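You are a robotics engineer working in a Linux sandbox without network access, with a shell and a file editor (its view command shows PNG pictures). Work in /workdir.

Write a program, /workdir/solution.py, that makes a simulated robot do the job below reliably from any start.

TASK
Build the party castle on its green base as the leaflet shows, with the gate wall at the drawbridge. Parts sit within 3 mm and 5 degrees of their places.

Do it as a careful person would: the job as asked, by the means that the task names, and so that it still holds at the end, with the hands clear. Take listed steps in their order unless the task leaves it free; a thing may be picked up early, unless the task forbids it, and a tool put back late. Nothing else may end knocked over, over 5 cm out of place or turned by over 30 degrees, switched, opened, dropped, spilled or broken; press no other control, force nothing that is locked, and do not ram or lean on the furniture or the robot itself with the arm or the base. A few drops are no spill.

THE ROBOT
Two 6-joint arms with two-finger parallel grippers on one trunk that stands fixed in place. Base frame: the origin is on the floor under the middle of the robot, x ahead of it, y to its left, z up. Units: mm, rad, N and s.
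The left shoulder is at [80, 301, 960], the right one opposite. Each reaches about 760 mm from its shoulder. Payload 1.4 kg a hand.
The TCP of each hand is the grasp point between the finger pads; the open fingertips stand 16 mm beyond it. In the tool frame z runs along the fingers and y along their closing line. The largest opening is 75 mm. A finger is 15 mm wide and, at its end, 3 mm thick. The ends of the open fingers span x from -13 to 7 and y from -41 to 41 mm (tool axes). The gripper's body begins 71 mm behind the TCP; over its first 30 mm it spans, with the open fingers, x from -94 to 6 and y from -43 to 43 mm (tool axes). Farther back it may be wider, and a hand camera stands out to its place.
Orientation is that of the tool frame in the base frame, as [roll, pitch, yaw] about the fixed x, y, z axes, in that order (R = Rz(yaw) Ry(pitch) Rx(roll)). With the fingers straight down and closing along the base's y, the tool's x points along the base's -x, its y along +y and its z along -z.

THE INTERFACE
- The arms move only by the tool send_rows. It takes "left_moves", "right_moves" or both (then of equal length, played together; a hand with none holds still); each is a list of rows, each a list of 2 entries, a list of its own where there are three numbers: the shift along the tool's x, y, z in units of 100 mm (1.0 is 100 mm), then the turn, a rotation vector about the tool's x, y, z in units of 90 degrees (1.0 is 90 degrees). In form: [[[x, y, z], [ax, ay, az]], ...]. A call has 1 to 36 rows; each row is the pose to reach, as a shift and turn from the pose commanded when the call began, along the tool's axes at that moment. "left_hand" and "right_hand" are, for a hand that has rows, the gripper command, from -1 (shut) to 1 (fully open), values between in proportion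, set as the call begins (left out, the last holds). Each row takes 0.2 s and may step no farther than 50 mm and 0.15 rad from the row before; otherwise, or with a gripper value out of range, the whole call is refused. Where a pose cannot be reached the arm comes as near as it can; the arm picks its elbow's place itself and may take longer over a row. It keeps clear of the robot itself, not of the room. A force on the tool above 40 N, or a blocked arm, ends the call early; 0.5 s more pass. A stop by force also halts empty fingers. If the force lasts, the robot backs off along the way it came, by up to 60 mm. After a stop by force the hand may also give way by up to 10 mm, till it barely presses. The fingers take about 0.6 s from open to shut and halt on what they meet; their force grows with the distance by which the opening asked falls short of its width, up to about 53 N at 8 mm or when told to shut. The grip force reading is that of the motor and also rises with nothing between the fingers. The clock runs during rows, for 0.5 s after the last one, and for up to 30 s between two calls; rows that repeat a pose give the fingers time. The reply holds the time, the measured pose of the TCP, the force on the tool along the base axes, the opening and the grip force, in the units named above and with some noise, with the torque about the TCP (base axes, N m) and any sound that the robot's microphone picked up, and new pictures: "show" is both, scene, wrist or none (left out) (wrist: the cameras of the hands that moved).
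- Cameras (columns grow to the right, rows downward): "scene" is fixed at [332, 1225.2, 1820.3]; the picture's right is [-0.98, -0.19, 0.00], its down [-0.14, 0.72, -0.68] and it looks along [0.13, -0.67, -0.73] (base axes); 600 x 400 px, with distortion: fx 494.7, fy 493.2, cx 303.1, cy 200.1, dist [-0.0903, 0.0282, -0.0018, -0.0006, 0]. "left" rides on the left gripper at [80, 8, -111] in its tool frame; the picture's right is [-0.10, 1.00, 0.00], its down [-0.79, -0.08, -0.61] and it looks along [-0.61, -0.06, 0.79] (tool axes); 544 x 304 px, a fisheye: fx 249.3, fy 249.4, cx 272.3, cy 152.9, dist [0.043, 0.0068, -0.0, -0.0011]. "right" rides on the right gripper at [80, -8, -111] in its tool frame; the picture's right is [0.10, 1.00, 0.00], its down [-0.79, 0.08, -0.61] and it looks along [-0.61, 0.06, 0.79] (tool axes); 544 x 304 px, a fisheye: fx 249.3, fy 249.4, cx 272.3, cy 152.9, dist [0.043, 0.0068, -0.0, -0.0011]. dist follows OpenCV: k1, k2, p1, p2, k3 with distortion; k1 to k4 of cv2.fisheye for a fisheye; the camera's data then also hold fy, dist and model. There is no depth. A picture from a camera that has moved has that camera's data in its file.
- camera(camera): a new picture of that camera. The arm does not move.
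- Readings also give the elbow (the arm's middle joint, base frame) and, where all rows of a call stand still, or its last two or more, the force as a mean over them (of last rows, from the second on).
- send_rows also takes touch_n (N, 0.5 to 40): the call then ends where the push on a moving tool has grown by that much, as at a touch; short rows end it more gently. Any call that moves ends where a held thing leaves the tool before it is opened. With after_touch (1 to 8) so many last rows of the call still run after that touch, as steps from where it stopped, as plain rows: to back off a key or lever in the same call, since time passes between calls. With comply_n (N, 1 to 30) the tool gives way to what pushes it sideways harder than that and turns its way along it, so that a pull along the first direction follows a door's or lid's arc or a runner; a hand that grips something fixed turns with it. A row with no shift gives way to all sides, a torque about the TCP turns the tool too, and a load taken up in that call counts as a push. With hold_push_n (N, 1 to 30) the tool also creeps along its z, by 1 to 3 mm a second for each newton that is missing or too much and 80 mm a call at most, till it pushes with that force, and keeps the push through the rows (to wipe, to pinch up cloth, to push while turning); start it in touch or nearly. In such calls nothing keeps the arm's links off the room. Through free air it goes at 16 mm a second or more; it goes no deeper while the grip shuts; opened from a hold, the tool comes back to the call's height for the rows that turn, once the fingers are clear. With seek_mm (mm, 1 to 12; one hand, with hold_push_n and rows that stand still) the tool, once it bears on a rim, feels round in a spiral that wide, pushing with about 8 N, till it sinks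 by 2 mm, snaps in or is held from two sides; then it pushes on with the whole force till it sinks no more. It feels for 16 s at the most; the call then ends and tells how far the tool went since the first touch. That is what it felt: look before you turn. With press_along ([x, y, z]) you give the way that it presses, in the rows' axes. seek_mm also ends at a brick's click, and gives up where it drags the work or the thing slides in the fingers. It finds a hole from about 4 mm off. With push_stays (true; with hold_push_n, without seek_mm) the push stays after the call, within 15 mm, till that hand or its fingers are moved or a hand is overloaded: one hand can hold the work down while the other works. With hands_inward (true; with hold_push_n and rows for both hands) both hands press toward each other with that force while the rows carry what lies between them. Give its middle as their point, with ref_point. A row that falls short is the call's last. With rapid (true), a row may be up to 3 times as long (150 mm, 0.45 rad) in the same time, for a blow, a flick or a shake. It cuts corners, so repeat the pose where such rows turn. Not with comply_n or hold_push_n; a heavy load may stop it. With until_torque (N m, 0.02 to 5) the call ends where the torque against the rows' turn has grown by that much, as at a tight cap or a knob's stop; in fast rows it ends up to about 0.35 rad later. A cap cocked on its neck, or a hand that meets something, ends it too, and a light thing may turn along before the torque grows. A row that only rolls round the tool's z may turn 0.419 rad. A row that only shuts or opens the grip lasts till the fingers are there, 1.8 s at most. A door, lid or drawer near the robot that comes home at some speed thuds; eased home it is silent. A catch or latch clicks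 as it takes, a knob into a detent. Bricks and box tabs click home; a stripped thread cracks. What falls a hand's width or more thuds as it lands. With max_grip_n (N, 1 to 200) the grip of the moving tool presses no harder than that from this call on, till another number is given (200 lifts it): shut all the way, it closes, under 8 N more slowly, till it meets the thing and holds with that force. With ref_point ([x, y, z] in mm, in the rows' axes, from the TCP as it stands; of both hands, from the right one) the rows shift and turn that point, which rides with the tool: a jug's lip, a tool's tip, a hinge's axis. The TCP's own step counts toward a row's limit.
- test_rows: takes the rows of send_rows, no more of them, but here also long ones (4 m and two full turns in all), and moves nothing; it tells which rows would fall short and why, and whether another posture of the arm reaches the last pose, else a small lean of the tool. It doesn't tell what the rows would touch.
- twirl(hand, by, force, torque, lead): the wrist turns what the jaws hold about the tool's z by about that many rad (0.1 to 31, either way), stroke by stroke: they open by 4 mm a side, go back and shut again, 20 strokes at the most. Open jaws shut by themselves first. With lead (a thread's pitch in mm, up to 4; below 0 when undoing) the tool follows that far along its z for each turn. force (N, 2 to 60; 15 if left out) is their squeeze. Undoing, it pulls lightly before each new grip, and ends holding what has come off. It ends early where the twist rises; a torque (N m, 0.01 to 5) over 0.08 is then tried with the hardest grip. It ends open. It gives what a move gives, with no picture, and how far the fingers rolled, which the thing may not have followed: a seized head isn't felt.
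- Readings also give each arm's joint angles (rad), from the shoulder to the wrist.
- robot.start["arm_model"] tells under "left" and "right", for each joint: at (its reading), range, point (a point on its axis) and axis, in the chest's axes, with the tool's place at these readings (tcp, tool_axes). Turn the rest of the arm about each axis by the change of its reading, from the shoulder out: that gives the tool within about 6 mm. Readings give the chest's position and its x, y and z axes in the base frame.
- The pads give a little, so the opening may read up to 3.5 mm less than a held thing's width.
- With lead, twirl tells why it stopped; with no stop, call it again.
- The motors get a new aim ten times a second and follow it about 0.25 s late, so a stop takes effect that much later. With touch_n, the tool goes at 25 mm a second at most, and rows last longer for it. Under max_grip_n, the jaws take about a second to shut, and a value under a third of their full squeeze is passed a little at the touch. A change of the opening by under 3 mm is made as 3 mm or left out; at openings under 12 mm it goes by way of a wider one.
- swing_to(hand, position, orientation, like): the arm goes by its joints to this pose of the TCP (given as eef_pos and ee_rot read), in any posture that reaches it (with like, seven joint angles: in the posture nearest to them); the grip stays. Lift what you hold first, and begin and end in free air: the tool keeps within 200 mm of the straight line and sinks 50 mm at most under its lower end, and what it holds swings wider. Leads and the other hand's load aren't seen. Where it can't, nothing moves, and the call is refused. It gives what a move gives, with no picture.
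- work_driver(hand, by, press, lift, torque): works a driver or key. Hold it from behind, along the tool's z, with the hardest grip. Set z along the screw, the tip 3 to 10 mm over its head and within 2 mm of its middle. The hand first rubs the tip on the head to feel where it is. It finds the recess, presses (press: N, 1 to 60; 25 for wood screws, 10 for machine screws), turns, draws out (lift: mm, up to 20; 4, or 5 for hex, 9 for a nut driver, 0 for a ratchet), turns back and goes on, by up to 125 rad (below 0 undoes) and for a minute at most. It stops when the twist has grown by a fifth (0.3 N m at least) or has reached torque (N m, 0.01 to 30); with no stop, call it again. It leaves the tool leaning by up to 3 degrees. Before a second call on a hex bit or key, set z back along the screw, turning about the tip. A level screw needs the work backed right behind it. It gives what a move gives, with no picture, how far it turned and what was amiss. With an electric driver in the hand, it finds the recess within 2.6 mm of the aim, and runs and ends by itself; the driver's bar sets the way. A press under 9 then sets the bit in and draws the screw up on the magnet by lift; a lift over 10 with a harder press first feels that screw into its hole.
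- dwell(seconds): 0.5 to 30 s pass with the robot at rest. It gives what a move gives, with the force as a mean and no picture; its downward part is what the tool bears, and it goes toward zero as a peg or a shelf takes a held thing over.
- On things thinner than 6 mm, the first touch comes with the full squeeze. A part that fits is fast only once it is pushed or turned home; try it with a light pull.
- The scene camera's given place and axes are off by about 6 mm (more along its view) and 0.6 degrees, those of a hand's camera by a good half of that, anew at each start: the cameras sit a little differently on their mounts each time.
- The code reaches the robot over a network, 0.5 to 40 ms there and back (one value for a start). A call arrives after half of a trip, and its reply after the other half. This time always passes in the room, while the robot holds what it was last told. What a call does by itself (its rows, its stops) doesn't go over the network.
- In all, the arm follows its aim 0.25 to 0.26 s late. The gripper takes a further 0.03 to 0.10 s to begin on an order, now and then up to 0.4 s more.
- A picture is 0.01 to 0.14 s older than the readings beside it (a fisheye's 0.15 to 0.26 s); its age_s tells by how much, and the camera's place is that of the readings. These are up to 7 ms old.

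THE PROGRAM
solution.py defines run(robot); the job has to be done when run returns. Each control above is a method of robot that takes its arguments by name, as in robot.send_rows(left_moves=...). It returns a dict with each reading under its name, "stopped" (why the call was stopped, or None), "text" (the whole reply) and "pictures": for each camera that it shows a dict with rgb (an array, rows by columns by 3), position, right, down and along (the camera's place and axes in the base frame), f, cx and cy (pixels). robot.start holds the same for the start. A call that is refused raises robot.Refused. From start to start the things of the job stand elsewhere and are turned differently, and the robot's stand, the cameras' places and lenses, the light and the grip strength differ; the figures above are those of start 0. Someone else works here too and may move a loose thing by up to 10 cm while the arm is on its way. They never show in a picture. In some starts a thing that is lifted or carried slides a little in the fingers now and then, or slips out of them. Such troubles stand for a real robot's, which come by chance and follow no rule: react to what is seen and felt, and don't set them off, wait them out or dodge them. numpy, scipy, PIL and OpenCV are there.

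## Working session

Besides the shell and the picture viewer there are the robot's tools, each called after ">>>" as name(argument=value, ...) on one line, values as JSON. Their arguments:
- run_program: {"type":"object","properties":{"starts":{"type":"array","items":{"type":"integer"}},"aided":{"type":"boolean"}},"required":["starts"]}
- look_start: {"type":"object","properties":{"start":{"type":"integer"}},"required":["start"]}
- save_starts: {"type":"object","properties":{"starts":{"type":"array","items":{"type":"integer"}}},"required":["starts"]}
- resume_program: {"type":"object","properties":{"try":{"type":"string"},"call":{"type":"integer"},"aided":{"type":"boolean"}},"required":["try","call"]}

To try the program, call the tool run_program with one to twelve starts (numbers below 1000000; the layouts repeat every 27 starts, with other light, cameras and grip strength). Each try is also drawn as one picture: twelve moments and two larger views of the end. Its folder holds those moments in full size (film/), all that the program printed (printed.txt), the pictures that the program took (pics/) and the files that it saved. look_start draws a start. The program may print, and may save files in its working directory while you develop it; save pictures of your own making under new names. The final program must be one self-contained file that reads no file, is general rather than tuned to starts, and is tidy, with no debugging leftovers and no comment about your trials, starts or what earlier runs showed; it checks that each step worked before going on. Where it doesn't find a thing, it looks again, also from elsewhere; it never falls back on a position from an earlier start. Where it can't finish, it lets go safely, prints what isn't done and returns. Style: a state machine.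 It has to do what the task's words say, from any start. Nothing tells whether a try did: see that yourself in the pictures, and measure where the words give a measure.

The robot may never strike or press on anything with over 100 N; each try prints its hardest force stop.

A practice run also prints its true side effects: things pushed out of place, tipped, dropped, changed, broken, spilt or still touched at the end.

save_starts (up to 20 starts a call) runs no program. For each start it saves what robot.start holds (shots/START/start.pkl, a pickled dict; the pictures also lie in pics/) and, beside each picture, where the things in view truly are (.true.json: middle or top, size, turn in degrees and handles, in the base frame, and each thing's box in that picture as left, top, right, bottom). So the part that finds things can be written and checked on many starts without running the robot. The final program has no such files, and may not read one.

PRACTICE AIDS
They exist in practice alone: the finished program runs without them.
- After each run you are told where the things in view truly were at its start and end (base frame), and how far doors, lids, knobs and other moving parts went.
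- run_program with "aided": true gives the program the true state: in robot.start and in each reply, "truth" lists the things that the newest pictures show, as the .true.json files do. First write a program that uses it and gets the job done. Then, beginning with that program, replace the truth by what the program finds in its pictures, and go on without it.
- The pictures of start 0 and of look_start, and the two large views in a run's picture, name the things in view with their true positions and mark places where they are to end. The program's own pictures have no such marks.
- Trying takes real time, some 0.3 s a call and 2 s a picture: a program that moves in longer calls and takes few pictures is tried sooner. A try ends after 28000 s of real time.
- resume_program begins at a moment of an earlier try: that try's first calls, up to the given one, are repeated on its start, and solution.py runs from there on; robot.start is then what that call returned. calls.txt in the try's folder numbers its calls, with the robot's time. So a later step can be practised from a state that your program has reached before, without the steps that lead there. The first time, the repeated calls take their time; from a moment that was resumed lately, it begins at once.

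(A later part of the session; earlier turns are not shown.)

```bash
cd /workdir && cat src/z_builder.py
```

```text
# ---------------------------------------------------------------- the job, state by state

MOST_STEPS, MOST_TROUBLES = 500, 40
MOST_TWIST, MOST_TURNS = 2.4 * DEG, 9  # how far a pennant may point off its way, and how often it is turned back
MOST_POSTS = 3  # how many places the watching camera tries before it makes do with a poor view


class Builder(Workshop):
    """The state machine: each state does one step, checks it, and returns the next state.

    prepare > take_stock > choose > approach > grasp > carry > post_observer > line_up > push_home > check_place > choose ...
    A part that can't be put in as it can be taken goes by way of set_down. Doubt about the castle leads to inspect, and any
    trouble to recover. In the end each flag goes through check_flag, and through reach_flag > turn_flag till it points its way.
    """

    def __init__(self, robot):
        super().__init__(robot)
        self.setbacks = (Trouble, robot.Refused, ValueError)  # the last comes of readings that make no sense
        self.troubles = 0
        self.failures = collections.Counter()  # how often each thing that was tried has gone wrong
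        self.calibrated = False
        self.searching = True  # whether parts have to be looked for
        self.doubtful = False  # whether the castle has to be looked over
        self.clues = []  # where parts were last seen that are no longer there
        self.unchecked = []  # the slots whose flags have not yet been seen to point their way
        self.views, self.posts = [], []
        self.slot = self.part = self.take = self.rest = self.origin = self.change = self.excess = None

    @property
    def arm(self):
        return self.take.arm

    @property
    def twist(self):
        """How far the flag in hand points off the way that the leaflet shows."""
        return yaw_of(self.part.stance)

    def run(self, state):
        for _ in range(MOST_STEPS):
            try:
                state = state()
            except self.setbacks as trouble:
                print(f"{state.__name__}: {trouble}")
                self.troubles += 1
                state = self.recover
            if state is None or self.troubles >= MOST_TROUBLES:
                break
        self.finish()

    # ---- getting to know the table

    def prepare(self):
        for arm in self.arms:
            arm.synchronise()
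            arm.grip(FULL_OPENING, 1)
        for arm in self.arms:
            self.park(arm)
        pose = self.find_base()
        if pose is None:
            raise Trouble("the base is not to be seen")
        self.base = Thing("base", pose)
        self.views = self.calibrate()
        if not self.views:
            raise Trouble("the pictures of the base don't agree")
        self.calibrated = True
        return self.take_stock

    def take_stock(self):
        """Looks for the parts that are missing: near where they were last seen, then all over the table."""
        self.fences.append(LOW)
        rounds = [[spot + offset[:2] for spot in self.clues for offset in ring]
                  for ring in ([(0, 0), (40, 40)], circle(110, 0, 5))] * bool(self.clues)
        for spots in rounds + [SURVEY, np.add(SURVEY, (45, -50))]:
            self.views += self.survey(spots)
            self.recognise(self.views)
            if not self.missing():
                break
        self.fence_in()
        self.views, self.clues, self.searching = [], [], False
        return self.choose

    def forget(self, things):
        """Notes that things are not where they were thought to be."""
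        parts = [part for part in self.parts if part in things]
        self.parts = [part for part in self.parts if part not in parts]
        self.placed = {slot: part for slot, part in self.placed.items() if part not in parts}
        self.views, self.clues = [], self.clues + [part.centre[:2] for part in parts]
        self.searching |= bool(parts)
        self.doubtful |= self.base in things
        return self.choose

    def inspect(self):
        """Looks the castle over from several sides; what is not in its place has to be found and put in again."""
        for arm in self.arms:
            self.park(arm)
        views = [view for arm in self.free_arms() for view in self.base_views(arm, 4 // len(self.free_arms()))]
        absent = self.check_castle(views)
        if self.base in absent:
            pose = self.find_base()
            if pose is None:
                raise Trouble("the base is not to be seen")
            change = pose @ inverse(self.base.pose)
            for thing in [self.base, *self.placed.values()]:
                thing.pose = change @ thing.pose
            return self.inspect
        self.forget(absent)
        self.doubtful, self.unchecked = False, list(FLAGS)
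        return self.choose

    # ---- planning

    def open_slots(self):
        """The empty slots of the first step of the leaflet that has any."""
        return next(filter(None, ([slot for slot in step if slot not in self.placed] for step in STEPS)), [])

    def choose(self):
        """Picks the next slot, the part for it and the way to take that."""
        if self.doubtful:
            return self.inspect
        if self.take and self.arm.load:
            return self.carry if self.rest is None else self.set_down
        if self.searching:
            return self.take_stock
        slots = self.open_slots()
        if not slots:
            return self.check_flag if self.unchecked else None
        picks = {part: self.ways_to_take(part) for part in self.loose() if any(slot.kind == part.kind for slot in slots)}
        now, later = {}, {}
        for slot in slots:
            others = [Thing(other.kind, self.base.pose @ other.pose) for other in slots if other is not slot]
            now[slot], later[slot] = (put_options(self.arms, self.obstacles() + more, slot.kind, slot_ways(self.base, slot))
                                      for more in ([], others))
        pairs = [(slot, part) for slot in slots for part in picks if part.kind == slot.kind and not self.blocked(slot, part)]
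        for self.slot, self.part in ranked_jobs(*({(slot, part): rough_cost(picks[part], puts[slot]) for slot, part in pairs}
                                                  for puts in (now, later))):
            plan = (*cheapest(picks[self.part], now[self.slot]), None)
            if plan[0] > HANDLING[self.part.kind].regrasp + 4:
                plan = min(plan, self.staging(picks[self.part], now[self.slot]), key=lambda each: each[0])
            cost, self.take, self.rest = plan
            if np.isfinite(cost):
                return self.approach
        if self.failures[tuple(slots)] < 2:
            self.failures[tuple(slots)] += 1
            self.searching = True
            return self.forget(picks)
        return None

    def ways_to_take(self, part):
        options = pick_options(self.arms, self.obstacles(part), list(self.placed.values()), part, self.lift_for(part))
        for key, take in options.details.items():
            options.costs[key] += 6 * self.failures[part, take.arm, id(take.grasp)]
        return options

    def lift_for(self, part):
        """How far a part has to rise to be free: more if it is stuck in the castle."""
        inside = (abs(apply(inverse(self.base.pose), part.centre)[:2]) < 100).all()
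        return max(LIFT, BASE_TOP + TOWER_TOP + HOVER - part.pose[2, 3]) if inside and part.kind in ("wall", "gate") else LIFT

    def staging(self, pick, put):
        """The best plan by way of up to three set-downs: its cost, the first take and the first pose to set the part down in."""
        best, poses, stages, regrasp = (np.inf, None, None), [], [], pick.handling.regrasp
        if np.isfinite(pick.costs.min() + put.costs.min()):
            for more in filter(None, itertools.islice(self.free_rests(self.part), 20)):
                poses += more
                stages += [put_options(self.arms, self.obstacles(self.part), self.part.kind, [Way(pose, [LIFT], 0.0)]) for pose in more]
                costs = np.array([(stage.costs + pick.handling.costs).ravel() for stage in stages])
                hops = np.array([regrasp + (own + costs).min(1) for own in costs])
                onward = np.array([cheapest(stage, put)[0] for stage in stages])
                for _ in range(2):
                    onward = np.minimum(onward, (hops + onward).min(1))
                firsts = [cheapest(pick, stage) for stage in stages]
                best = min(((first + regrasp + rest, take, pose) for (first, take), rest, pose in zip(firsts, onward, poses)),
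                           key=lambda plan: plan[0])
                if best[0] < 2 * regrasp:
                    break
        return best

    # ---- taking a part

    def approach(self):
        """Looks at the part and its neighbours from above, before the hand goes down among them."""
        arm, part = self.arm, self.part
        part.pose = self.take.pose
        self.park(arm.other)
        near = arm.calibration.backward(backed_off(part.pose @ self.take.tool, BACK_OFF))
        self.views = self.look_from(arm, self.vantages(arm, np.add(circle(65, 0, 8), part.centre), (210, 330),
                                                       lambda postures, eyes: stride(postures, near) - eyes[:, 2], [LOW]))
        absent = self.gone(self.views[0]) if self.views else []
        if absent:
            return self.forget(absent)
        arm.grip(self.take.opening, 3)
        return self.grasp

    def grasp(self):
        """Brings the fingers round the part, looking on the way, shuts them and lifts it."""
        arm, part, take = self.arm, self.part, self.take
        self.failures[part, arm, id(take.grasp)] += 1
        level = abs(part.pose[2, :3]).max() > 0.9999 and part.kind != "flag"
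        belief = Belief(part, spread([5, 5, 2], [0.7 if level else 4] * 2 + [0.1 if "roof" in part.kind else 4]))
        planned = self.berth()
        if self.views:
            self.confirm(part, self.views, belief)
        self.move(arm, arm.calibration.backward(backed_off(part.pose @ take.tool, BACK_OFF)))
        for distance, pace in ((20, 16), (0, 9)):
            self.views.append(arm.look())
            if self.confirm(part, self.views, belief, (10, 5, 2.5, 1.5), 0.58 if self.failures[part.kind] < 3 else 0.3) is False:
                self.failures[part.kind] += 1
                self.back_off(arm)
                return self.forget([part])
            if self.berth() < min(planned - 4, 8):
                self.back_off(arm)
                return self.choose
            arm.line(backed_off(part.pose @ take.tool, distance), pace)
        self.confirm(part, self.views + [arm.look()], belief, (6, 3, 1.5))
        if norm(difference(arm.tool, part.pose @ take.tool)[:3]) > 2.0:
            arm.trim(part.pose @ take.tool)
        self.views = []
        wedged = take.skew > RACK_PLAY and part.kind in ("wall", "gate")
        arm.grip(0, 7, max_grip_n=HANDLING[part.kind].force)
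        if not wedged and not self.holding():
            arm.grip(0, 5)
            if not self.holding():
                raise Trouble(f"the fingers stop at {arm.opening:.1f} mm on the {part.kind}")
        arm.load, arm.release, self.origin = part, min(take.opening, take.grasp.width + 18), arm.tool
        arm.hold = arm.first_hold = squared(inverse(arm.tool) @ part.pose, take.grasp)
        lifted = shifted(self.origin, Z * take.lift)
        arm.line(lifted, 12)
        if wedged:  # the rack tips up with the wall at first, and lets go as that is drawn on
            arm.line(shifted(lifted, (15 + 2 * take.skew / DEG) * part.pose[:3, 2]), 8)
        arm.grip(0, 3)
        self.check_hold()
        self.failures[part, arm, id(take.grasp)] -= 1
        return self.choose

    def berth(self):
        """How far the hand will keep from the castle, as the part is now seen to lie."""
        return berth(self.arm, list(self.placed.values()), (self.part.pose @ self.take.tool)[None], self.take.opening)[0]

    def holding(self):
        return -3.6 < self.arm.opening - self.take.grasp.width < 1.0

    def check_hold(self):
        """Makes sure that the part is in the fingers; a tower shows the hand's own camera how it sits there."""
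        arm, part = self.arm, self.part
        if not self.holding():
            raise Trouble(f"the {part.kind} is not held as it should be")
        if part.kind == "tower":
            self.find_slide(arm, [arm.look()])
            arm.hold = inverse(arm.tool) @ part.pose

    # ---- putting it down to take it anew

    def set_down(self):
        """Puts the held part down as planned, or else on any free spot, or else back where it was taken."""
        arm, part = self.arm, self.part
        self.park(arm.other)
        planned = [] if self.rest is None else [[self.rest]]
        ways = (best_way(arm, self.obstacles(), [Way(pose, [LIFT], 0.0) for pose in poses])
                for poses in itertools.chain(planned, self.free_rests(part)) if poses)
        way = next(filter(None, ways), None)
        if way:
            self.move(arm, arm.calibration.backward(shifted(way.pose, Z * LIFT) @ inverse(arm.hold)))
            self.check_hold()
            rest, tool = way.pose, way.pose @ inverse(arm.hold)
        else:
            self.failures[part, arm, id(self.take.grasp)] += 1
            rest, tool = self.origin @ arm.first_hold, self.origin
            self.move(arm, arm.calibration.backward(shifted(tool, Z * self.take.lift)))
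        arm.line(shifted(tool, -Z * 5), 9)
        self.let_go()
        part.pose = rest
        if self.confirm(part, [arm.look()], Belief(part, spread(4, 3))) is False:
            return self.forget([part])
        self.straighten(part)
        return self.choose

    def let_go(self):
        arm = self.arm
        arm.load = None
        arm.grip(arm.release, 4)
        self.back_off(arm)

    # ---- putting it in its place

    def carry(self):
        """Brings the part over its slot, high enough to be clear even if it has slid down in the fingers."""
        arm, part = self.arm, self.part
        self.park(arm.other)
        slots = [slot for slot in self.open_slots() if slot.kind == part.kind and not self.blocked(slot, part)]
        for self.slot in sorted(slots, key=lambda slot, planned=self.slot: slot is not planned):
            way = best_way(arm, self.obstacles(), slot_ways(self.base, self.slot))
            if way:
                self.change, self.posts = inverse(self.base.pose @ self.slot.pose) @ way.pose, []
                postures = arm.calibration.backward(np.array([shifted(self.entry(), Z * (HOVER + more)) for more in (20, 10, 0)])
                                                    @ inverse(arm.hold))
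                free = (arm.calibration.leeway(postures) > 0) & (self.space(arm).clearance(np.nan_to_num(postures)) > SNUG)
                self.move(arm, postures[free.argmax() if free.any() else -1])
                return self.post_observer
        return self.set_down

    def post_observer(self):
        """Brings the other arm's camera to where it sees the part and its slot from the side."""
        arm, part, slot = self.arm, self.part, self.slot
        goal = self.seat(slot) @ self.change
        tools = np.array([shifted(goal, Z * rise) for rise in (0, slot.depth / 2, slot.depth + 2 * HOVER)]) @ inverse(arm.hold)
        postures = arm.calibration.backward(np.array([*tools, backed_off(tools[0], BACK_OFF)]))
        swept = [body for posture in postures[~np.isnan(postures).any(1)] for body in arm.bodies(posture, arm.release)]
        mouth, hand = self.entry()[:3, 3], arm.bodies()
        facing = unit((arm.camera(arm.joints).pose[:3, 3] - mouth) * [1, 1, 0])
        marks = [self.placed[support] for support in slot.supports] or [self.base]

        def awkwardness(_, eyes):
            ways = unit(eyes - mouth)
            tried = sum(np.maximum(0, 300 - 600 * norm(ways - unit(post - mouth))) for post in self.posts)
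            return norm(eyes - mouth) + 200 * abs(ways @ facing) + 300 * abs(ways[..., 2] - 0.55) + tried

        def clarity(posture):
            camera = arm.other.camera(posture)
            counts = [(norm(apply(body.pose, Sighting(camera, body, self.things() + hand + [part]).points) - mouth) < 95).sum()
                      for body in [part, *marks]]
            return 1 / np.mean(1 / (np.array(counts) + 1.0)) / (100 + awkwardness(posture, camera.pose[:3, 3])) ** 2

        arm.other.grip(0, 1, max_grip_n=10)
        found = self.vantages(arm.other, np.add(circle(50, 0, 8), mouth), (170, 400), awkwardness, swept + [Body(goal, part.shape)])
        self.look_from(arm.other, sorted(itertools.islice(found, 40), key=clarity, reverse=True))
        self.posts.append(arm.other.camera(arm.other.joints).pose[:3, 3])
        return self.line_up

    def entry(self):
        """The held part's pose as it is about to enter its slot."""
        goal = self.seat(self.slot) @ self.change
        return goal @ frame(Z * (self.slot.depth - self.change[2, 3]) / self.change[2, 2])

    def measure(self, free=True):
        """Finds how the held part stands to the castle, with both cameras; tells whether the watching one shows it well.
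        While the part is `free` of its slot, it is looked for wherever it may have slid to."""
        arm, part, mount = self.arm, self.part, self.arm.calibration.mount
        if not self.holding():
            raise Trouble(f"the {part.kind} has slipped out")
        views = [arm.look(), arm.other.look()]
        part.pose = arm.tool @ arm.hold
        absent = self.check_castle(views, part)
        self.doubtful |= bool(absent)
        if self.base in absent or any(self.placed[support] in absent for support in self.slot.supports):
            raise Trouble("the castle is not as it was")
        part.pose = expected = views[0].pose @ inverse(mount) @ arm.hold
        if free:
            self.find_slide(arm, views)
        hold = squared(mount @ inverse(views[0].pose) @ part.pose, self.take.grasp)
        part.pose = views[0].pose @ inverse(mount) @ hold
        doubt = turned_weight(FLAG_HOLD_DOUBT, part.pose) if part.kind == "flag" else turned_weight(HOLD_DOUBT, arm.tool)
        belief = Belief(part, doubt, inverse(mount) @ hold, views[0])
        sightings = self.fit_castle(views, part, belief)
        count, share = agreement([sighting for sighting in sightings if sighting.view is views[1]], part)
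        if shown(sightings, part):
            arm.hold = mount @ inverse(views[0].pose) @ part.pose
        else:
            askew, part.pose = shown(sightings, part, 0.5) is False, expected
            if askew and len(self.posts) > 1 and HANDLING[part.kind].sturdy:
                raise Trouble(f"the {part.kind} doesn't sit in the fingers as it should")
        return count >= 15 and share > 0.55 or len(self.posts) >= MOST_POSTS

    def line_up(self):
        """Corrects the hand till a dip of the shoulder would take the part into its slot, and makes that dip."""
        arm, part, handling = self.arm, self.part, HANDLING[self.part.kind]
        chosen, strains = None, []
        if not self.measure():
            return self.post_observer
        for attempt in range(22):
            if chosen is None:
                joints = arm.calibration.backward(nudge(self.entry(), difference(arm.tool @ arm.hold, part.pose)) @ inverse(arm.hold))
                if not arm.calibration.leeway(joints) > -0.1:
                    break
                arm.shake_to(joints + SHOULDER * HOVER / arm.slopes()[2, 1])
                strains.append(arm.aim - arm.read)
            if not self.measure():
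                return self.post_observer
            entry = self.entry()
            angle, pose = arm.dipped(entry[2, 3])
            miss = handling.weights * difference(pose, entry)
            if max(abs(miss[:3] @ entry[:3, :2]).max() + abs(miss[5]), *abs(miss[3:5])) < handling.play * (1 + attempt / 30):
                arm.dip(angle - 4 / arm.slopes()[2, 1])
                self.measure()
                miss = difference(part.pose, self.entry())
                if miss[2] < -1.8 and norm(miss[:2]) < 3.5 and norm(miss[3:5]) < 6 * DEG:
                    return self.push_home
                chosen = None
                continue
            chosen, step = finest_step(handling.weights[:, None] * arm.slopes(), miss, handling.play)
            if chosen is not None:
                arm.shake(arm.read + step + np.nansum(strains, 0) / (0.5 + np.isfinite(strains).sum(0)), chosen)
                strains.append(np.where(chosen, arm.aim - arm.read, np.nan))
        raise Trouble(f"the {self.slot.name} doesn't go in")

    def push_home(self):
        """Lowers the part into its slot; once it is half way in, it may be left to slide the rest by its own weight."""
        arm, part, slot, short = self.arm, self.part, self.slot, self.change[2, 3]
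        half = (slot.depth - short) / 2
        for beyond, near in ((3, half if short > 1 else 1.5), (3, 2.5), (6, half)):
            goal = self.seat(slot) @ self.change @ frame(-Z * beyond)
            arm.line(nudge(arm.tool, difference(goal @ inverse(arm.hold), part.pose @ inverse(arm.hold))), 10)
            self.measure(free=False)
            if part.pose[2, 3] < (self.seat(slot) @ self.change)[2, 3] + near:
                self.let_go()
                return self.check_place
        raise Trouble(f"the {slot.name} sticks")

    def check_place(self):
        """Looks at the part with the hand drawn back; it counts as placed only if it is seen to be home."""
        arm, part, slot = self.arm, self.part, self.slot
        views = [arm.look(), arm.other.look()]
        seat = self.seat(slot)
        part.pose = nearest_like(seat @ standing(0, 0, 0, yaw_of(self.change)), part.kind, seat)
        part.stance = slot.pose
        self.doubtful |= bool(self.check_castle(views, part))
        if slot in FLAGS:
            self.find_twist(slot, part, views)
        sightings = [each for each in self.fit_castle(views, part, Belief(part, spread(2, 3))) if each.body is part]
        if shown(sightings, part) is False:
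            self.doubtful = True
            return self.forget([part])
        middle = Z * np.mean([*(point[2] for each in sightings for point in each.points[each.found]), part.shape.centre[2]])
        miss = apply(part.pose, middle) - apply(self.seat(slot), middle)
        if miss[2] > 2.3 or norm(miss[:2]) > 4 or lean_of(part.pose) > (12 if slot in FLAGS else 7) * DEG:
            raise Trouble(f"the {slot.name} is not home")
        self.placed[slot] = part
        self.doubtful |= not self.open_slots()
        return self.choose

    # ---- turning a flag

    def check_flag(self):
        """Measures which way the next flag points, with the nearer arm's camera, and with the other's too if that is unclear."""
        self.slot, views = self.unchecked[0], []
        flag = self.part = self.placed[self.slot]
        for arm in sorted(self.arms, key=lambda arm: norm(flag.centre - hub(arm.sign))):
            views += self.flag_views(arm, flag)
            if self.look_at_flag(views) > 0.7 and len(views) > 1:
                break
        if abs(self.twist) > MOST_TWIST and self.failures[self.slot] < MOST_TURNS:
            return self.reach_flag
        self.unchecked.remove(self.slot)
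        return self.choose

    def look_at_flag(self, views):
        """Finds how the flag stands; returns the share of its edges that the pictures show there."""
        self.doubtful |= bool(self.check_castle(views, self.part))
        if self.doubtful:
            raise Trouble("the castle is not as it was")
        return self.find_twist(self.slot, self.part, views)

    def reach_flag(self):
        """Brings the open fingers round the pennant of a flag that points the wrong way."""
        self.failures[self.slot] += 1
        flag, self.excess = self.part, self.twist
        take = way_to_turn(self.arms, self.obstacles(flag), flag, self.excess)
        if take is None:
            raise Trouble(f"the {self.slot.name} is out of reach")
        self.take, arm, tool = take, take.arm, take.pose @ take.tool
        self.park(arm.other)
        arm.release = FULL_OPENING
        arm.grip(FULL_OPENING, 3)
        self.move(arm, arm.calibration.backward(backed_off(tool, BACK_OFF)))
        arm.line(nudge(tool, difference(arm.tool, self.watch_flag())), 10)
        return self.turn_flag

    def watch_flag(self):
        """Finds how the flag stands; returns the tool's pose as the castle shows it."""
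        views = [self.arm.look()]
        self.look_at_flag(views)
        return views[0].pose @ inverse(self.arm.calibration.mount)

    def turn_flag(self):
        """Closes one finger against the pennant, a little farther each time, till that points the right way."""
        arm, flag, side, lag = self.arm, self.part, np.sign(self.excess), -2.0
        tool = self.watch_flag()
        aim = self.twist - self.excess  # how the right way looks from here
        for share in (0.6, 0.8, 0.9, 1, 1, 1, 1):
            goal = flag.pose @ turn(Z, share * (aim - self.twist))
            width = touching(tool, goal, side) - lag
            if side * (self.twist - aim) < MOST_TWIST / 2 or abs(aim) > 12 * DEG or not width > 12:
                break
            for opening in (width + 5, width, FULL_OPENING):
                arm.grip(opening, 4, max_grip_n=3)
            flag.pose, flag.stance = goal, inverse(self.base.pose) @ goal
            tool = self.watch_flag()
            lag = touching(tool, flag.pose, side) - width
        self.let_go()
        return self.choose

    # ---- when things go wrong, and the end

    def recover(self):
        """Gets the hands clear, and goes on from what they hold."""
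        if not self.calibrated:
            return self.prepare
        if self.take is None:
            return self.choose
        arm, part = self.arm, self.part
        if arm.load:
            arm.grip(0, 4)
            if not self.holding():
                self.let_go()
                self.doubtful = bool(self.placed)
                return self.forget([part])
            self.try_move(arm.other, arm.other.parked)
            self.rise(arm)
            self.failures[part] += 1
            if self.failures[part] % 3 == 0 and HANDLING[part.kind].sturdy:
                self.failures[part, arm, id(self.take.grasp)] += 1
                return self.set_down
        elif part.distance(arm.tool[None, :3, 3])[0] < 25:
            arm.release = self.take.opening
            self.let_go()
        return self.choose

    def finish(self):
        """Puts down what is still held, takes the hands away and reports."""
        steps = [self.set_down] * bool(self.take and self.arm.load) + [functools.partial(self.park, arm) for arm in self.arms]
        for step in steps:
            try:
                step()
            except self.setbacks as trouble:
                print(f"finish: {trouble}")
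        undone = [slot.name for step in STEPS for slot in step
                  if slot not in self.placed or abs(yaw_of(inverse(slot.pose) @ self.placed[slot].stance)) > 5 * DEG]
        print("Not done: " + ", ".join(undone) if undone else "The castle is built.")


def run(robot):
    builder = Builder(robot)
    builder.run(builder.prepare)
```

```bash
cd /workdir && cat src/y_workshop.py
```

```text
# ---------------------------------------------------------------- the robot at its table

KIT = collections.Counter(slot.kind for step in STEPS for slot in step)
LOW = Body(np.eye(4), Shape([box((170, 1500), (-1500, 1500), (600, 852))]))  # where things not yet seen may stand
FAR = Body(np.eye(4), Shape([box((560, 1500), (-1500, 1500), (600, 1500))]))
ASIDE = Body(np.eye(4), Shape([box((-500, 250), (690, 1500), (600, 1090))]))  # where a chair may stand before the table
# The wall behind the table and the furniture beyond its right end, in the frame of the rack.
BEYOND = Shape([box((450, 1500), (-1500, 1500), (-100, 800)), box((170, 1500), (-1500, -242), (-100, 800))])
SURVEY = [(260, 300), (260, 560), (440, 600), (450, 330), (640, 590), (650, 360), (560, 470), (330, 440),
          (270, -180), (280, -400), (460, -420), (460, -200), (650, -350), (620, -160), (370, -300)]
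FAINT = 0.45  # the least share of its edges that a thing has to show to count as found
CAMERA_DOUBT = spread(3, 0.7)
HOLD_DOUBT, SLIDE_DOUBT = spread([1.5, 0.3, 1.5], [0.6, 2.5, 0.6]), spread([3, 0.5, 3], [1.2, 5, 1.2])
FLAG_HOLD_DOUBT = spread([1.5, 0.8, 1.5], [1.0, 2.5, 2.0])  # a flag can turn on its pole between the pads
IN_PLACE = spread([0.5, 0.5, 0.3], [0.6, 0.6, 1.5])
FLAG_LEAN = frame(Z * FLAG_DEPTH / 2) @ turn(Y, 3.4 * DEG) @ frame(-Z * FLAG_DEPTH / 2)  # its pennant tips it in its hole


def turned_weight(weight, pose):
    """A weight matrix given along a pose's axes, along the outer axes."""
    axes = np.kron(np.eye(2), pose[:3, :3])
    return axes @ weight @ axes.T


class Workshop:
    """Both arms, what is known of the things round them, and the moves and looks that every step is made of."""

    def __init__(self, robot):
        self.arms = [Arm(robot, side) for side in SIDES]
        self.arms[0].other, self.arms[1].other = self.arms[::-1]
        self.chance = np.random.default_rng(0)
        self.base = None
        self.parts = []
        self.placed = {}  # the part in each slot that is filled
        self.fixtures = []
        self.fences = [LOW, FAR, ASIDE]

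    # ---- what is where

    def things(self):
        held = [arm.load for arm in self.arms]
        return [thing for thing in [self.base, *self.parts] if thing and thing not in held]

    def free_arms(self):
        return [arm for arm in self.arms if not arm.load]

    def loose(self):
        return [part for part in self.things()[1:] if part not in self.placed.values()]

    def missing(self):
        return KIT - collections.Counter(part.kind for part in self.parts)

    def obstacles(self, without=None):
        lowered = [Body(shifted(fixture.pose, -Z * TOUCH), fixture.shape) for fixture in self.fixtures]
        return [TABLE_TOP, *self.fences, *lowered, *(thing for thing in self.things() if thing is not without)]

    def fence_in(self):
        """Fences off the room round the table, as what has been found on it shows where that stands."""
        fixtures = {fixture.kind: fixture.pose for fixture in self.fixtures}
        edge = min(body.corners[:, 1].min() for body in self.things() + self.fixtures)
        front = min(body.corners[:, 0].min() for body in [self.base, *self.fixtures]) - 80
        rack = fixtures.get("rack", standing(390, edge + 215, TABLE))
        self.fences = [Body(standing(*rack[:3, 3], wrap(yaw_of(rack), math.pi)), BEYOND), Body(frame(X * (front - 250)), ASIDE.shape)]
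        if "leaflet" not in fixtures:
            self.fences.append(Body(frame(X * 120), FAR.shape))

    def ground(self, points, margin=0.0):
        """The height of the table, board or base under each point; with a margin, points near an edge count as beyond it."""
        heights = np.full(len(points), TABLE)
        for body in [self.base, *(fixture for fixture in self.fixtures if fixture.kind in HOLDERS)]:
            half = body.shape.solids[0].corners.max(0)[:2]
            inside = (abs(apply(inverse(body.pose), points)[:, :2]) < half - margin).all(1)
            heights[inside] = BASE_TOP if body is self.base else TABLE + BOARD_HEIGHT
        return heights

    def straighten(self, part):
        """Takes the small errors out of a loose part's pose that show in how it rests."""
        axes, doubt = ((part.pose @ inverse(FLAG_LEAN))[:3, :3], 12) if part.kind == "flag" else (part.pose[:3, :3], 5)
        nearest = axes[:, abs(axes[2]).argmax()] * np.sign(axes[2, abs(axes[2]).argmax()])
        if nearest[2] > math.cos(doubt * DEG):
            middle = np.mean(LOOKS[part.kind].corners, 0)
            part.pose = nudge(part.pose @ frame(middle), np.concatenate([np.zeros(3), cross(nearest, Z)])) @ frame(-middle)
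        corners = part.corners
        part.pose = shifted(part.pose, Z * np.clip((self.ground(corners, 5) - corners[:, 2]).max(), 0, 6))

    def seat(self, slot):
        """Where a part has to go, as the parts that are to hold it stand."""
        pose = self.base.pose @ slot.pose
        if not slot.supports:
            return pose
        mouth, spots, moved = pose[:3, 3] + Z * slot.depth, [], []
        for support in slot.supports:
            due = self.base.pose @ support.pose
            spots.append(mouth + 0.73 * (due[:3, 3] - mouth) * [1, 1, 0])
            moved.append(apply(self.placed[support].pose @ inverse(due), spots[-1]))
        twist = cross(unit(spots[-1] - spots[0]), unit(moved[-1] - moved[0])) * Z
        return nudge(pose, np.concatenate([np.mean(moved, 0) - np.mean(spots, 0), twist]))

    def blocked(self, slot, part):
        """Whether another loose part is in a part's way into a slot."""
        skin = apply(self.seat(slot), part_balls(part.shape)[..., :3].reshape(-1, 3))
        return any(other.distance(skin + Z * rise).min() < 0 for other in self.loose() if other is not part for rise in (0, slot.depth))

    def free_rests(self, part):
        """Poses in which a part could be set down on flat, free spots, the roomiest spot first."""
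        grid = np.array(list(itertools.product(np.arange(200.0, 640, 15), np.arange(-480.0, 640, 15), [TABLE])))
        outline = ConvexHull(np.vstack([body.corners for body in self.fixtures + self.things()])[:, :2]).equations
        grid = grid[(grid[:, :2] @ outline[:, :2].T + outline[:, 2]).max(1) < -40]
        grid[:, 2] = self.ground(grid)
        flat = np.all([self.ground(grid + offset) == grid[:, 2] for offset in circle(42, 0, 12)], 0)
        grid = grid[flat & (grid[:, 2] < BASE_TOP)]
        room = np.min([body.distance(grid + Z * 16) for body in self.things() + self.fences if body is not part]
                      + [np.where(height > 12, np.inf, height) for height in (body.distance(grid + Z * 16) + 6 for body in self.fixtures)], 0)
        merit = np.minimum(room, 110) - 0.25 * np.min([abs(norm((grid - hub(sign))[:, :2]) - 390) for sign in SIDES.values()], 0)
        merit[room < 48] = -np.inf
        while len(grid) and np.isfinite(merit.max()):
            spot = grid[merit.argmax()]
            merit[norm(grid - spot) < 60] = -np.inf
            rests = [resting(part.kind, lean) for lean, _ in HANDLING[part.kind].rests]
            poses = [standing(*spot, yaw * DEG) @ shifted(rest, -apply(rest, part.shape.centre) * [1, 1, 0])
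                     for rest, (_, yaw) in zip(rests, HANDLING[part.kind].rests)]
            skin = part_balls(part.shape)[..., :3].reshape(-1, 3)
            yield [pose for pose in poses if min(body.distance(apply(pose, skin) + Z * 10).min()
                                                 for body in self.obstacles(part)) > 9]

    # ---- moving

    def space(self, arm, more=()):
        """Everything that an arm has to keep clear of as things stand."""
        other = arm.other.bodies() + ([arm.other.load] if arm.other.load else [])
        return Space(arm, [*self.obstacles(), *other, *more], arm.opening, arm.load and Body(arm.hold, arm.load.shape))

    def try_move(self, arm, posture):
        """Takes an arm to a posture, if that is within its reach and there is a free way."""
        if arm.calibration.leeway(posture) < -0.1:
            return False
        if arm.adrift:
            arm.synchronise()
        found = route(self.space(arm), arm.joints, posture, self.chance)
        if found:
            arm.follow(found[0], np.clip(10 + found[1], 14, 44))
            arm.adrift |= (abs(arm.aim - arm.read) > 3 * DRAG).any()
        return bool(found)

    def move(self, arm, posture):
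        if not self.try_move(arm, posture):
            raise Trouble(f"no free way for the {arm.side} arm")

    def rise(self, arm):
        """Lifts a hand straight up, as far as it needs to come free with what it holds."""
        tools, postures = arm.within_reach(shifted(arm.tool, Z * 128))
        best = self.space(arm).clearance(postures, 9.0).argmax()
        if best:
            arm.line(tools[best], 12)

    def back_off(self, arm):
        """Draws the fingers away from a part, half upward and half back; at the limit of its reach, in the way that is left."""
        tool = arm.tool
        goals = [backed_off(tool, BACK_OFF), shifted(tool, Z * BACK_OFF), tool @ frame(-Z * BACK_OFF)]
        tools = max((arm.within_reach(goal)[0] for goal in goals), key=lambda tools: min(len(tools), 10))
        if len(tools) > 1:
            arm.line(tools[-1], 14)

    def park(self, arm):
        """Takes an arm to its place at the side; if it is hemmed in, the other arm gives way first."""
        if stride(arm.parked, arm.joints) > 30:
            if not self.try_move(arm, arm.parked):
                self.rise(arm)
                self.try_move(arm.other, arm.other.parked)
                self.move(arm, arm.parked)
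            arm.synchronise()

    # ---- looking

    def vantages(self, arm, points, distances, cost, more=()):
        """Free postures that have the points in the picture, in the order of cost(postures, eyes)."""
        postures, eyes = lookouts(arm, np.mean(points, 0), *distances, self.chance)
        space, order, room = self.space(arm, more), np.argsort(cost(postures, eyes)), ROOMY + 20 * bool(more)
        for first in range(0, len(order), 40):
            batch = postures[order[first:first + 40]]
            for posture in batch[space.clearance(batch, room) >= room]:
                if arm.camera(posture).unhidden(points, () if more else arm.other.bodies()).mean() > 0.85:
                    yield posture

    def look_from(self, arm, postures):
        """A picture from the first of some postures that the arm can get to, in a list; or an empty list."""
        for posture in itertools.islice(postures, 3):
            if self.try_move(arm, posture):
                return [arm.look()]
        return []

    def look_down(self, arm, spot, radius, distances):
        """A picture of a spot from as steeply above as the arm conveniently can."""
        return self.look_from(arm, self.vantages(arm, np.add(circle(radius, 0, 8), spot), distances, lambda postures, eyes: (
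            0.25 * stride(postures, arm.joints) + 400 * np.arccos(unit(eyes - spot)[:, 2]))))

    def find_base(self):
        for (x, y), arm in itertools.product([(440, 55), (520, 150), (360, -50), (400, 200), (520, -80)], self.free_arms()):
            views = self.look_down(arm, (x, y, BASE_TOP), 150, (400, 470))
            pose = spot_base(views[0]) if views else None
            self.park(arm)
            if pose is not None:
                return pose
        return None

    def base_views(self, arm, count):
        """Pictures of the base and what stands on it, from postures as unlike one another as can be."""
        taken, views = [arm.joints], []
        top = max(thing.corners[:, 2].max() for thing in [self.base, *self.placed.values()]) - BASE_TOP
        rim = apply(self.base.pose, circle(90, 0.3 * top, 8) + circle(90, top, 8))
        for _ in range(count):
            views += self.look_from(arm, self.vantages(arm, rim, np.add((170, 380), top / 2), lambda postures, eyes: (
                0.2 * stride(postures, taken[-1]) - np.min([stride(postures, earlier) for earlier in taken], 0))))
            taken.append(arm.joints)
        self.park(arm)
        return views

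    def flag_views(self, arm, flag):
        """Pictures slantwise onto either face of a flag's pennant, which show best where that points."""
        middle, views = apply(flag.pose, (14, 0, FLAG_HEIGHT - 14)), []

        def awkwardness(side, postures, eyes):
            ahead, aside, up = (unit(eyes - middle) @ flag.pose[:3, :3]).T
            return 0.1 * stride(postures, arm.joints) + 600 * abs(aside - side / 2) + 200 * np.maximum(0, -ahead) - 100 * up

        self.park(arm.other)
        for side in (-1, 1):
            views += self.look_from(arm, self.vantages(arm, np.add(circle(45, 0, 8), middle), (170, 270),
                                                       functools.partial(awkwardness, side)))
        return views

    def calibrate(self):
        """Finds where each camera sits from its view of the fingers, and each arm's errors from views of the base.
        Returns the pictures, if enough of them agree."""
        views = []
        for arm in self.arms:
            own = self.base_views(arm, 12)
            first, fingers = own[0], Body(np.eye(4), hand_shape(round(arm.opening)))
            screens = first.screens
            for view in own:
                view.pose, view.screens, view.gripper = arm.given_mount, [], Body(frame((0, 0, -1000)), fingers.shape)
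            fit(own[:8], [fingers], [Belief(first, spread(3, 0.35))]
                + [Belief(view, spread(0.001, 0.001), np.eye(4), first) for view in own[1:8]], reaches=(12, 8, 4, 2, 1.5))
            arm.calibration.mount = first.pose
            for view in own:
                view.screens, view.gripper = screens, arm.gripper()
            views += own
        for reaches in ((25, 15, 8, 4, 2, 1.5), (12, 8, 4, 2, 1.5), (8, 4, 2, 1.5)):
            fixes = []
            for view in views:
                view.pose = view.arm.calibration.camera(view.read, view.strain)
                sightings, covariances = fit([view], [self.base], [Belief(view, spread(15, 4))], reaches=reaches)
                count, share = agreement(sightings, self.base)
                if count > 150 and share > 0.7:
                    fixes.append(base_fix(view.arm.calibration, view, self.base, covariances[view]))
            if not fixes:
                return []
            misses = calibrate([arm.calibration for arm in self.arms], fixes, self.base)
        for view in views:
            view.pose = view.arm.calibration.camera(view.read, view.strain)
        agreed = [sum(miss < 8 for fix, miss in zip(fixes, misses) if fix.calibration is arm.calibration) for arm in self.arms]
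        return views if min(agreed) >= 7 else []

    def survey(self, spots):
        """Pictures of spots on the table, each by the arm on its side."""
        views = []
        for arm in self.arms:
            own = [(x, y, TABLE + 40) for x, y in spots if (y - 40) * arm.sign > 0]
            if own:
                self.park(arm.other)
                arm.grip(0, 1, max_grip_n=10)
            for spot in own:
                views += self.look_down(arm, spot, 80, (270, 400))
        return views

    def recognise(self, views):
        """Adds the parts and fixtures that are not yet known and that the pictures show: first the parts that show clearly."""
        kinds = ("leaflet", "gate", "rack", "wall", "blue roof", "purple roof", "tower", "flag", "stand")
        for least, kind in itertools.product((0.62, FAINT), kinds):
            known = self.things() + self.fixtures
            if kind in FIXTURES and not any(fixture.kind == kind for fixture in self.fixtures):
                self.fixtures += search(kind, 1, views, known, FAINT)
            elif self.missing()[kind]:
                self.parts += search(kind, self.missing()[kind], views, known, least)
        for part in self.loose():
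            self.straighten(part)

    def confirm(self, thing, views, belief, reaches=(16, 10, 5, 2.5, 1.5), least=0.3):
        """Fits a thing to pictures, as the last of them has it. It keeps its pose if it is not there, or (None) if
        they can't tell."""
        before, earlier = thing.pose, [copy.copy(view) for view in views[:-1]]
        beliefs = [belief] + [Belief(view, spread(1.5, 0.3)) for view in earlier]
        sightings = fit(earlier + views[-1:], [thing], beliefs, self.things() + self.fixtures, reaches)[0]
        verdict = shown(sightings[-1:], thing, least)
        if not verdict:
            thing.pose = before
        return verdict

    def best_fit(self, part, starts, views, weight, enough):
        """Puts a part where it fits the pictures best: where it is thought to be, or else near one of some other poses.
        Returns the share of its edges that are found there; the search ends where that is `enough`."""
        fits, expected = [], part.pose
        for part.pose in [expected, *starts]:
            sightings = fit(views, [part], [Belief(part, weight)], self.things(), (8, 4, 2, 1.5))[0]
            count, total = sum(each.agreeing() for each in sightings), sum(len(each.points) for each in sightings)
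            surprise = 10 * bool(fits) + min(20, norm(difference(part.pose, expected)[3:]) / DEG)
            fits.append((1.8 * count - 0.8 * total - surprise, part.pose, count / max(1, total)))
            if agreement(sightings[-1:], part)[1] > enough:
                break
        _, part.pose, share = max(fits, key=lambda entry: entry[0])
        return share

    def find_slide(self, arm, views):
        """Looks for the held part wherever it may have slid to since it was taken."""
        tool = arm.load.pose @ inverse(arm.hold)
        closing, pads = tool[:3, 1], tool @ frame(Z * 6)
        starts = [shifted(pads @ turn(Y, angle * DEG) @ frame(-Z * 6) @ arm.first_hold, distance * (closing * closing[2] - Z))
                  for angle in (0, -10, 10, -20, 20) for distance in (0, 7, -7, 14, 21, 28)]
        self.best_fit(arm.load, starts, views, turned_weight(SLIDE_DOUBT, tool), 0.72)

    def find_twist(self, slot, flag, views):
        """Looks for a flag in its roof whichever way its pennant may point, and notes how it stands."""
        seat = self.seat(slot)
        flag.pose, *starts = (standing(*seat[:3, 3], yaw_of(flag.pose) + angle * DEG) @ FLAG_LEAN
                              for angle in sorted(range(-180, 180, 12), key=abs))
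        share = self.best_fit(flag, starts, views, spread(0.7, [1.5, 1.5, 6]), 0.85)
        flag.stance = inverse(self.base.pose) @ flag.pose
        return share

    def gone(self, view):
        """The loose things that a picture should show and doesn't."""
        absent = []
        for part in self.loose() + [self.base] * (not self.placed):
            pose, middle = part.pose, np.mean(LOOKS[part.kind].corners, 0)
            if norm(part.centre - view.pose[:3, 3]) < 420 and view.shows(part.corners).mean() > 0.6:
                verdict = self.confirm(part, [view], Belief(part, spread(5, 4)))
                if verdict is False or norm(apply(part.pose, middle) - apply(pose, middle)) > 14:
                    absent.append(part)
                part.pose = pose
        return absent

    def castle_beliefs(self, views):
        """What is known of the cameras, the base and the parts on it before they are fitted to pictures."""
        base = self.base
        return ([Belief(view, CAMERA_DOUBT) for view in views] + [Belief(base, spread([2, 2, 0.05], [0.05, 0.05, 0.7]))]
                + [Belief(part, IN_PLACE, part.stance, base) for part in self.placed.values()])

    def fit_castle(self, views, part=None, belief=None):
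        """Fits the cameras and the castle to pictures, and then a part too if its belief is given; returns the sightings."""
        built, beliefs = [self.base, *self.placed.values()], self.castle_beliefs(views)
        others = [*self.things(), *self.fixtures, *([part] if part else [])]
        if belief:
            return fit(views, built + [part], beliefs + [belief], others, (6, 3, 2, 1.5))[0]
        return fit(views, built, beliefs, others, (16, 8, 4, 2))[0]

    def check_castle(self, views, part=None):
        """Fits the cameras and the castle to pictures; returns the pieces of it that they should show and don't."""
        sightings = self.fit_castle(views, part)
        unsure = [(slot, flag) for slot, flag in self.placed.items() if slot in FLAGS and shown(sightings, flag) is False]
        for slot, flag in unsure:
            self.find_twist(slot, flag, views)
        if unsure:
            sightings = self.fit_castle(views, part)
        return [body for body in [self.base, *self.placed.values()] if shown(sightings, body) is False]
```

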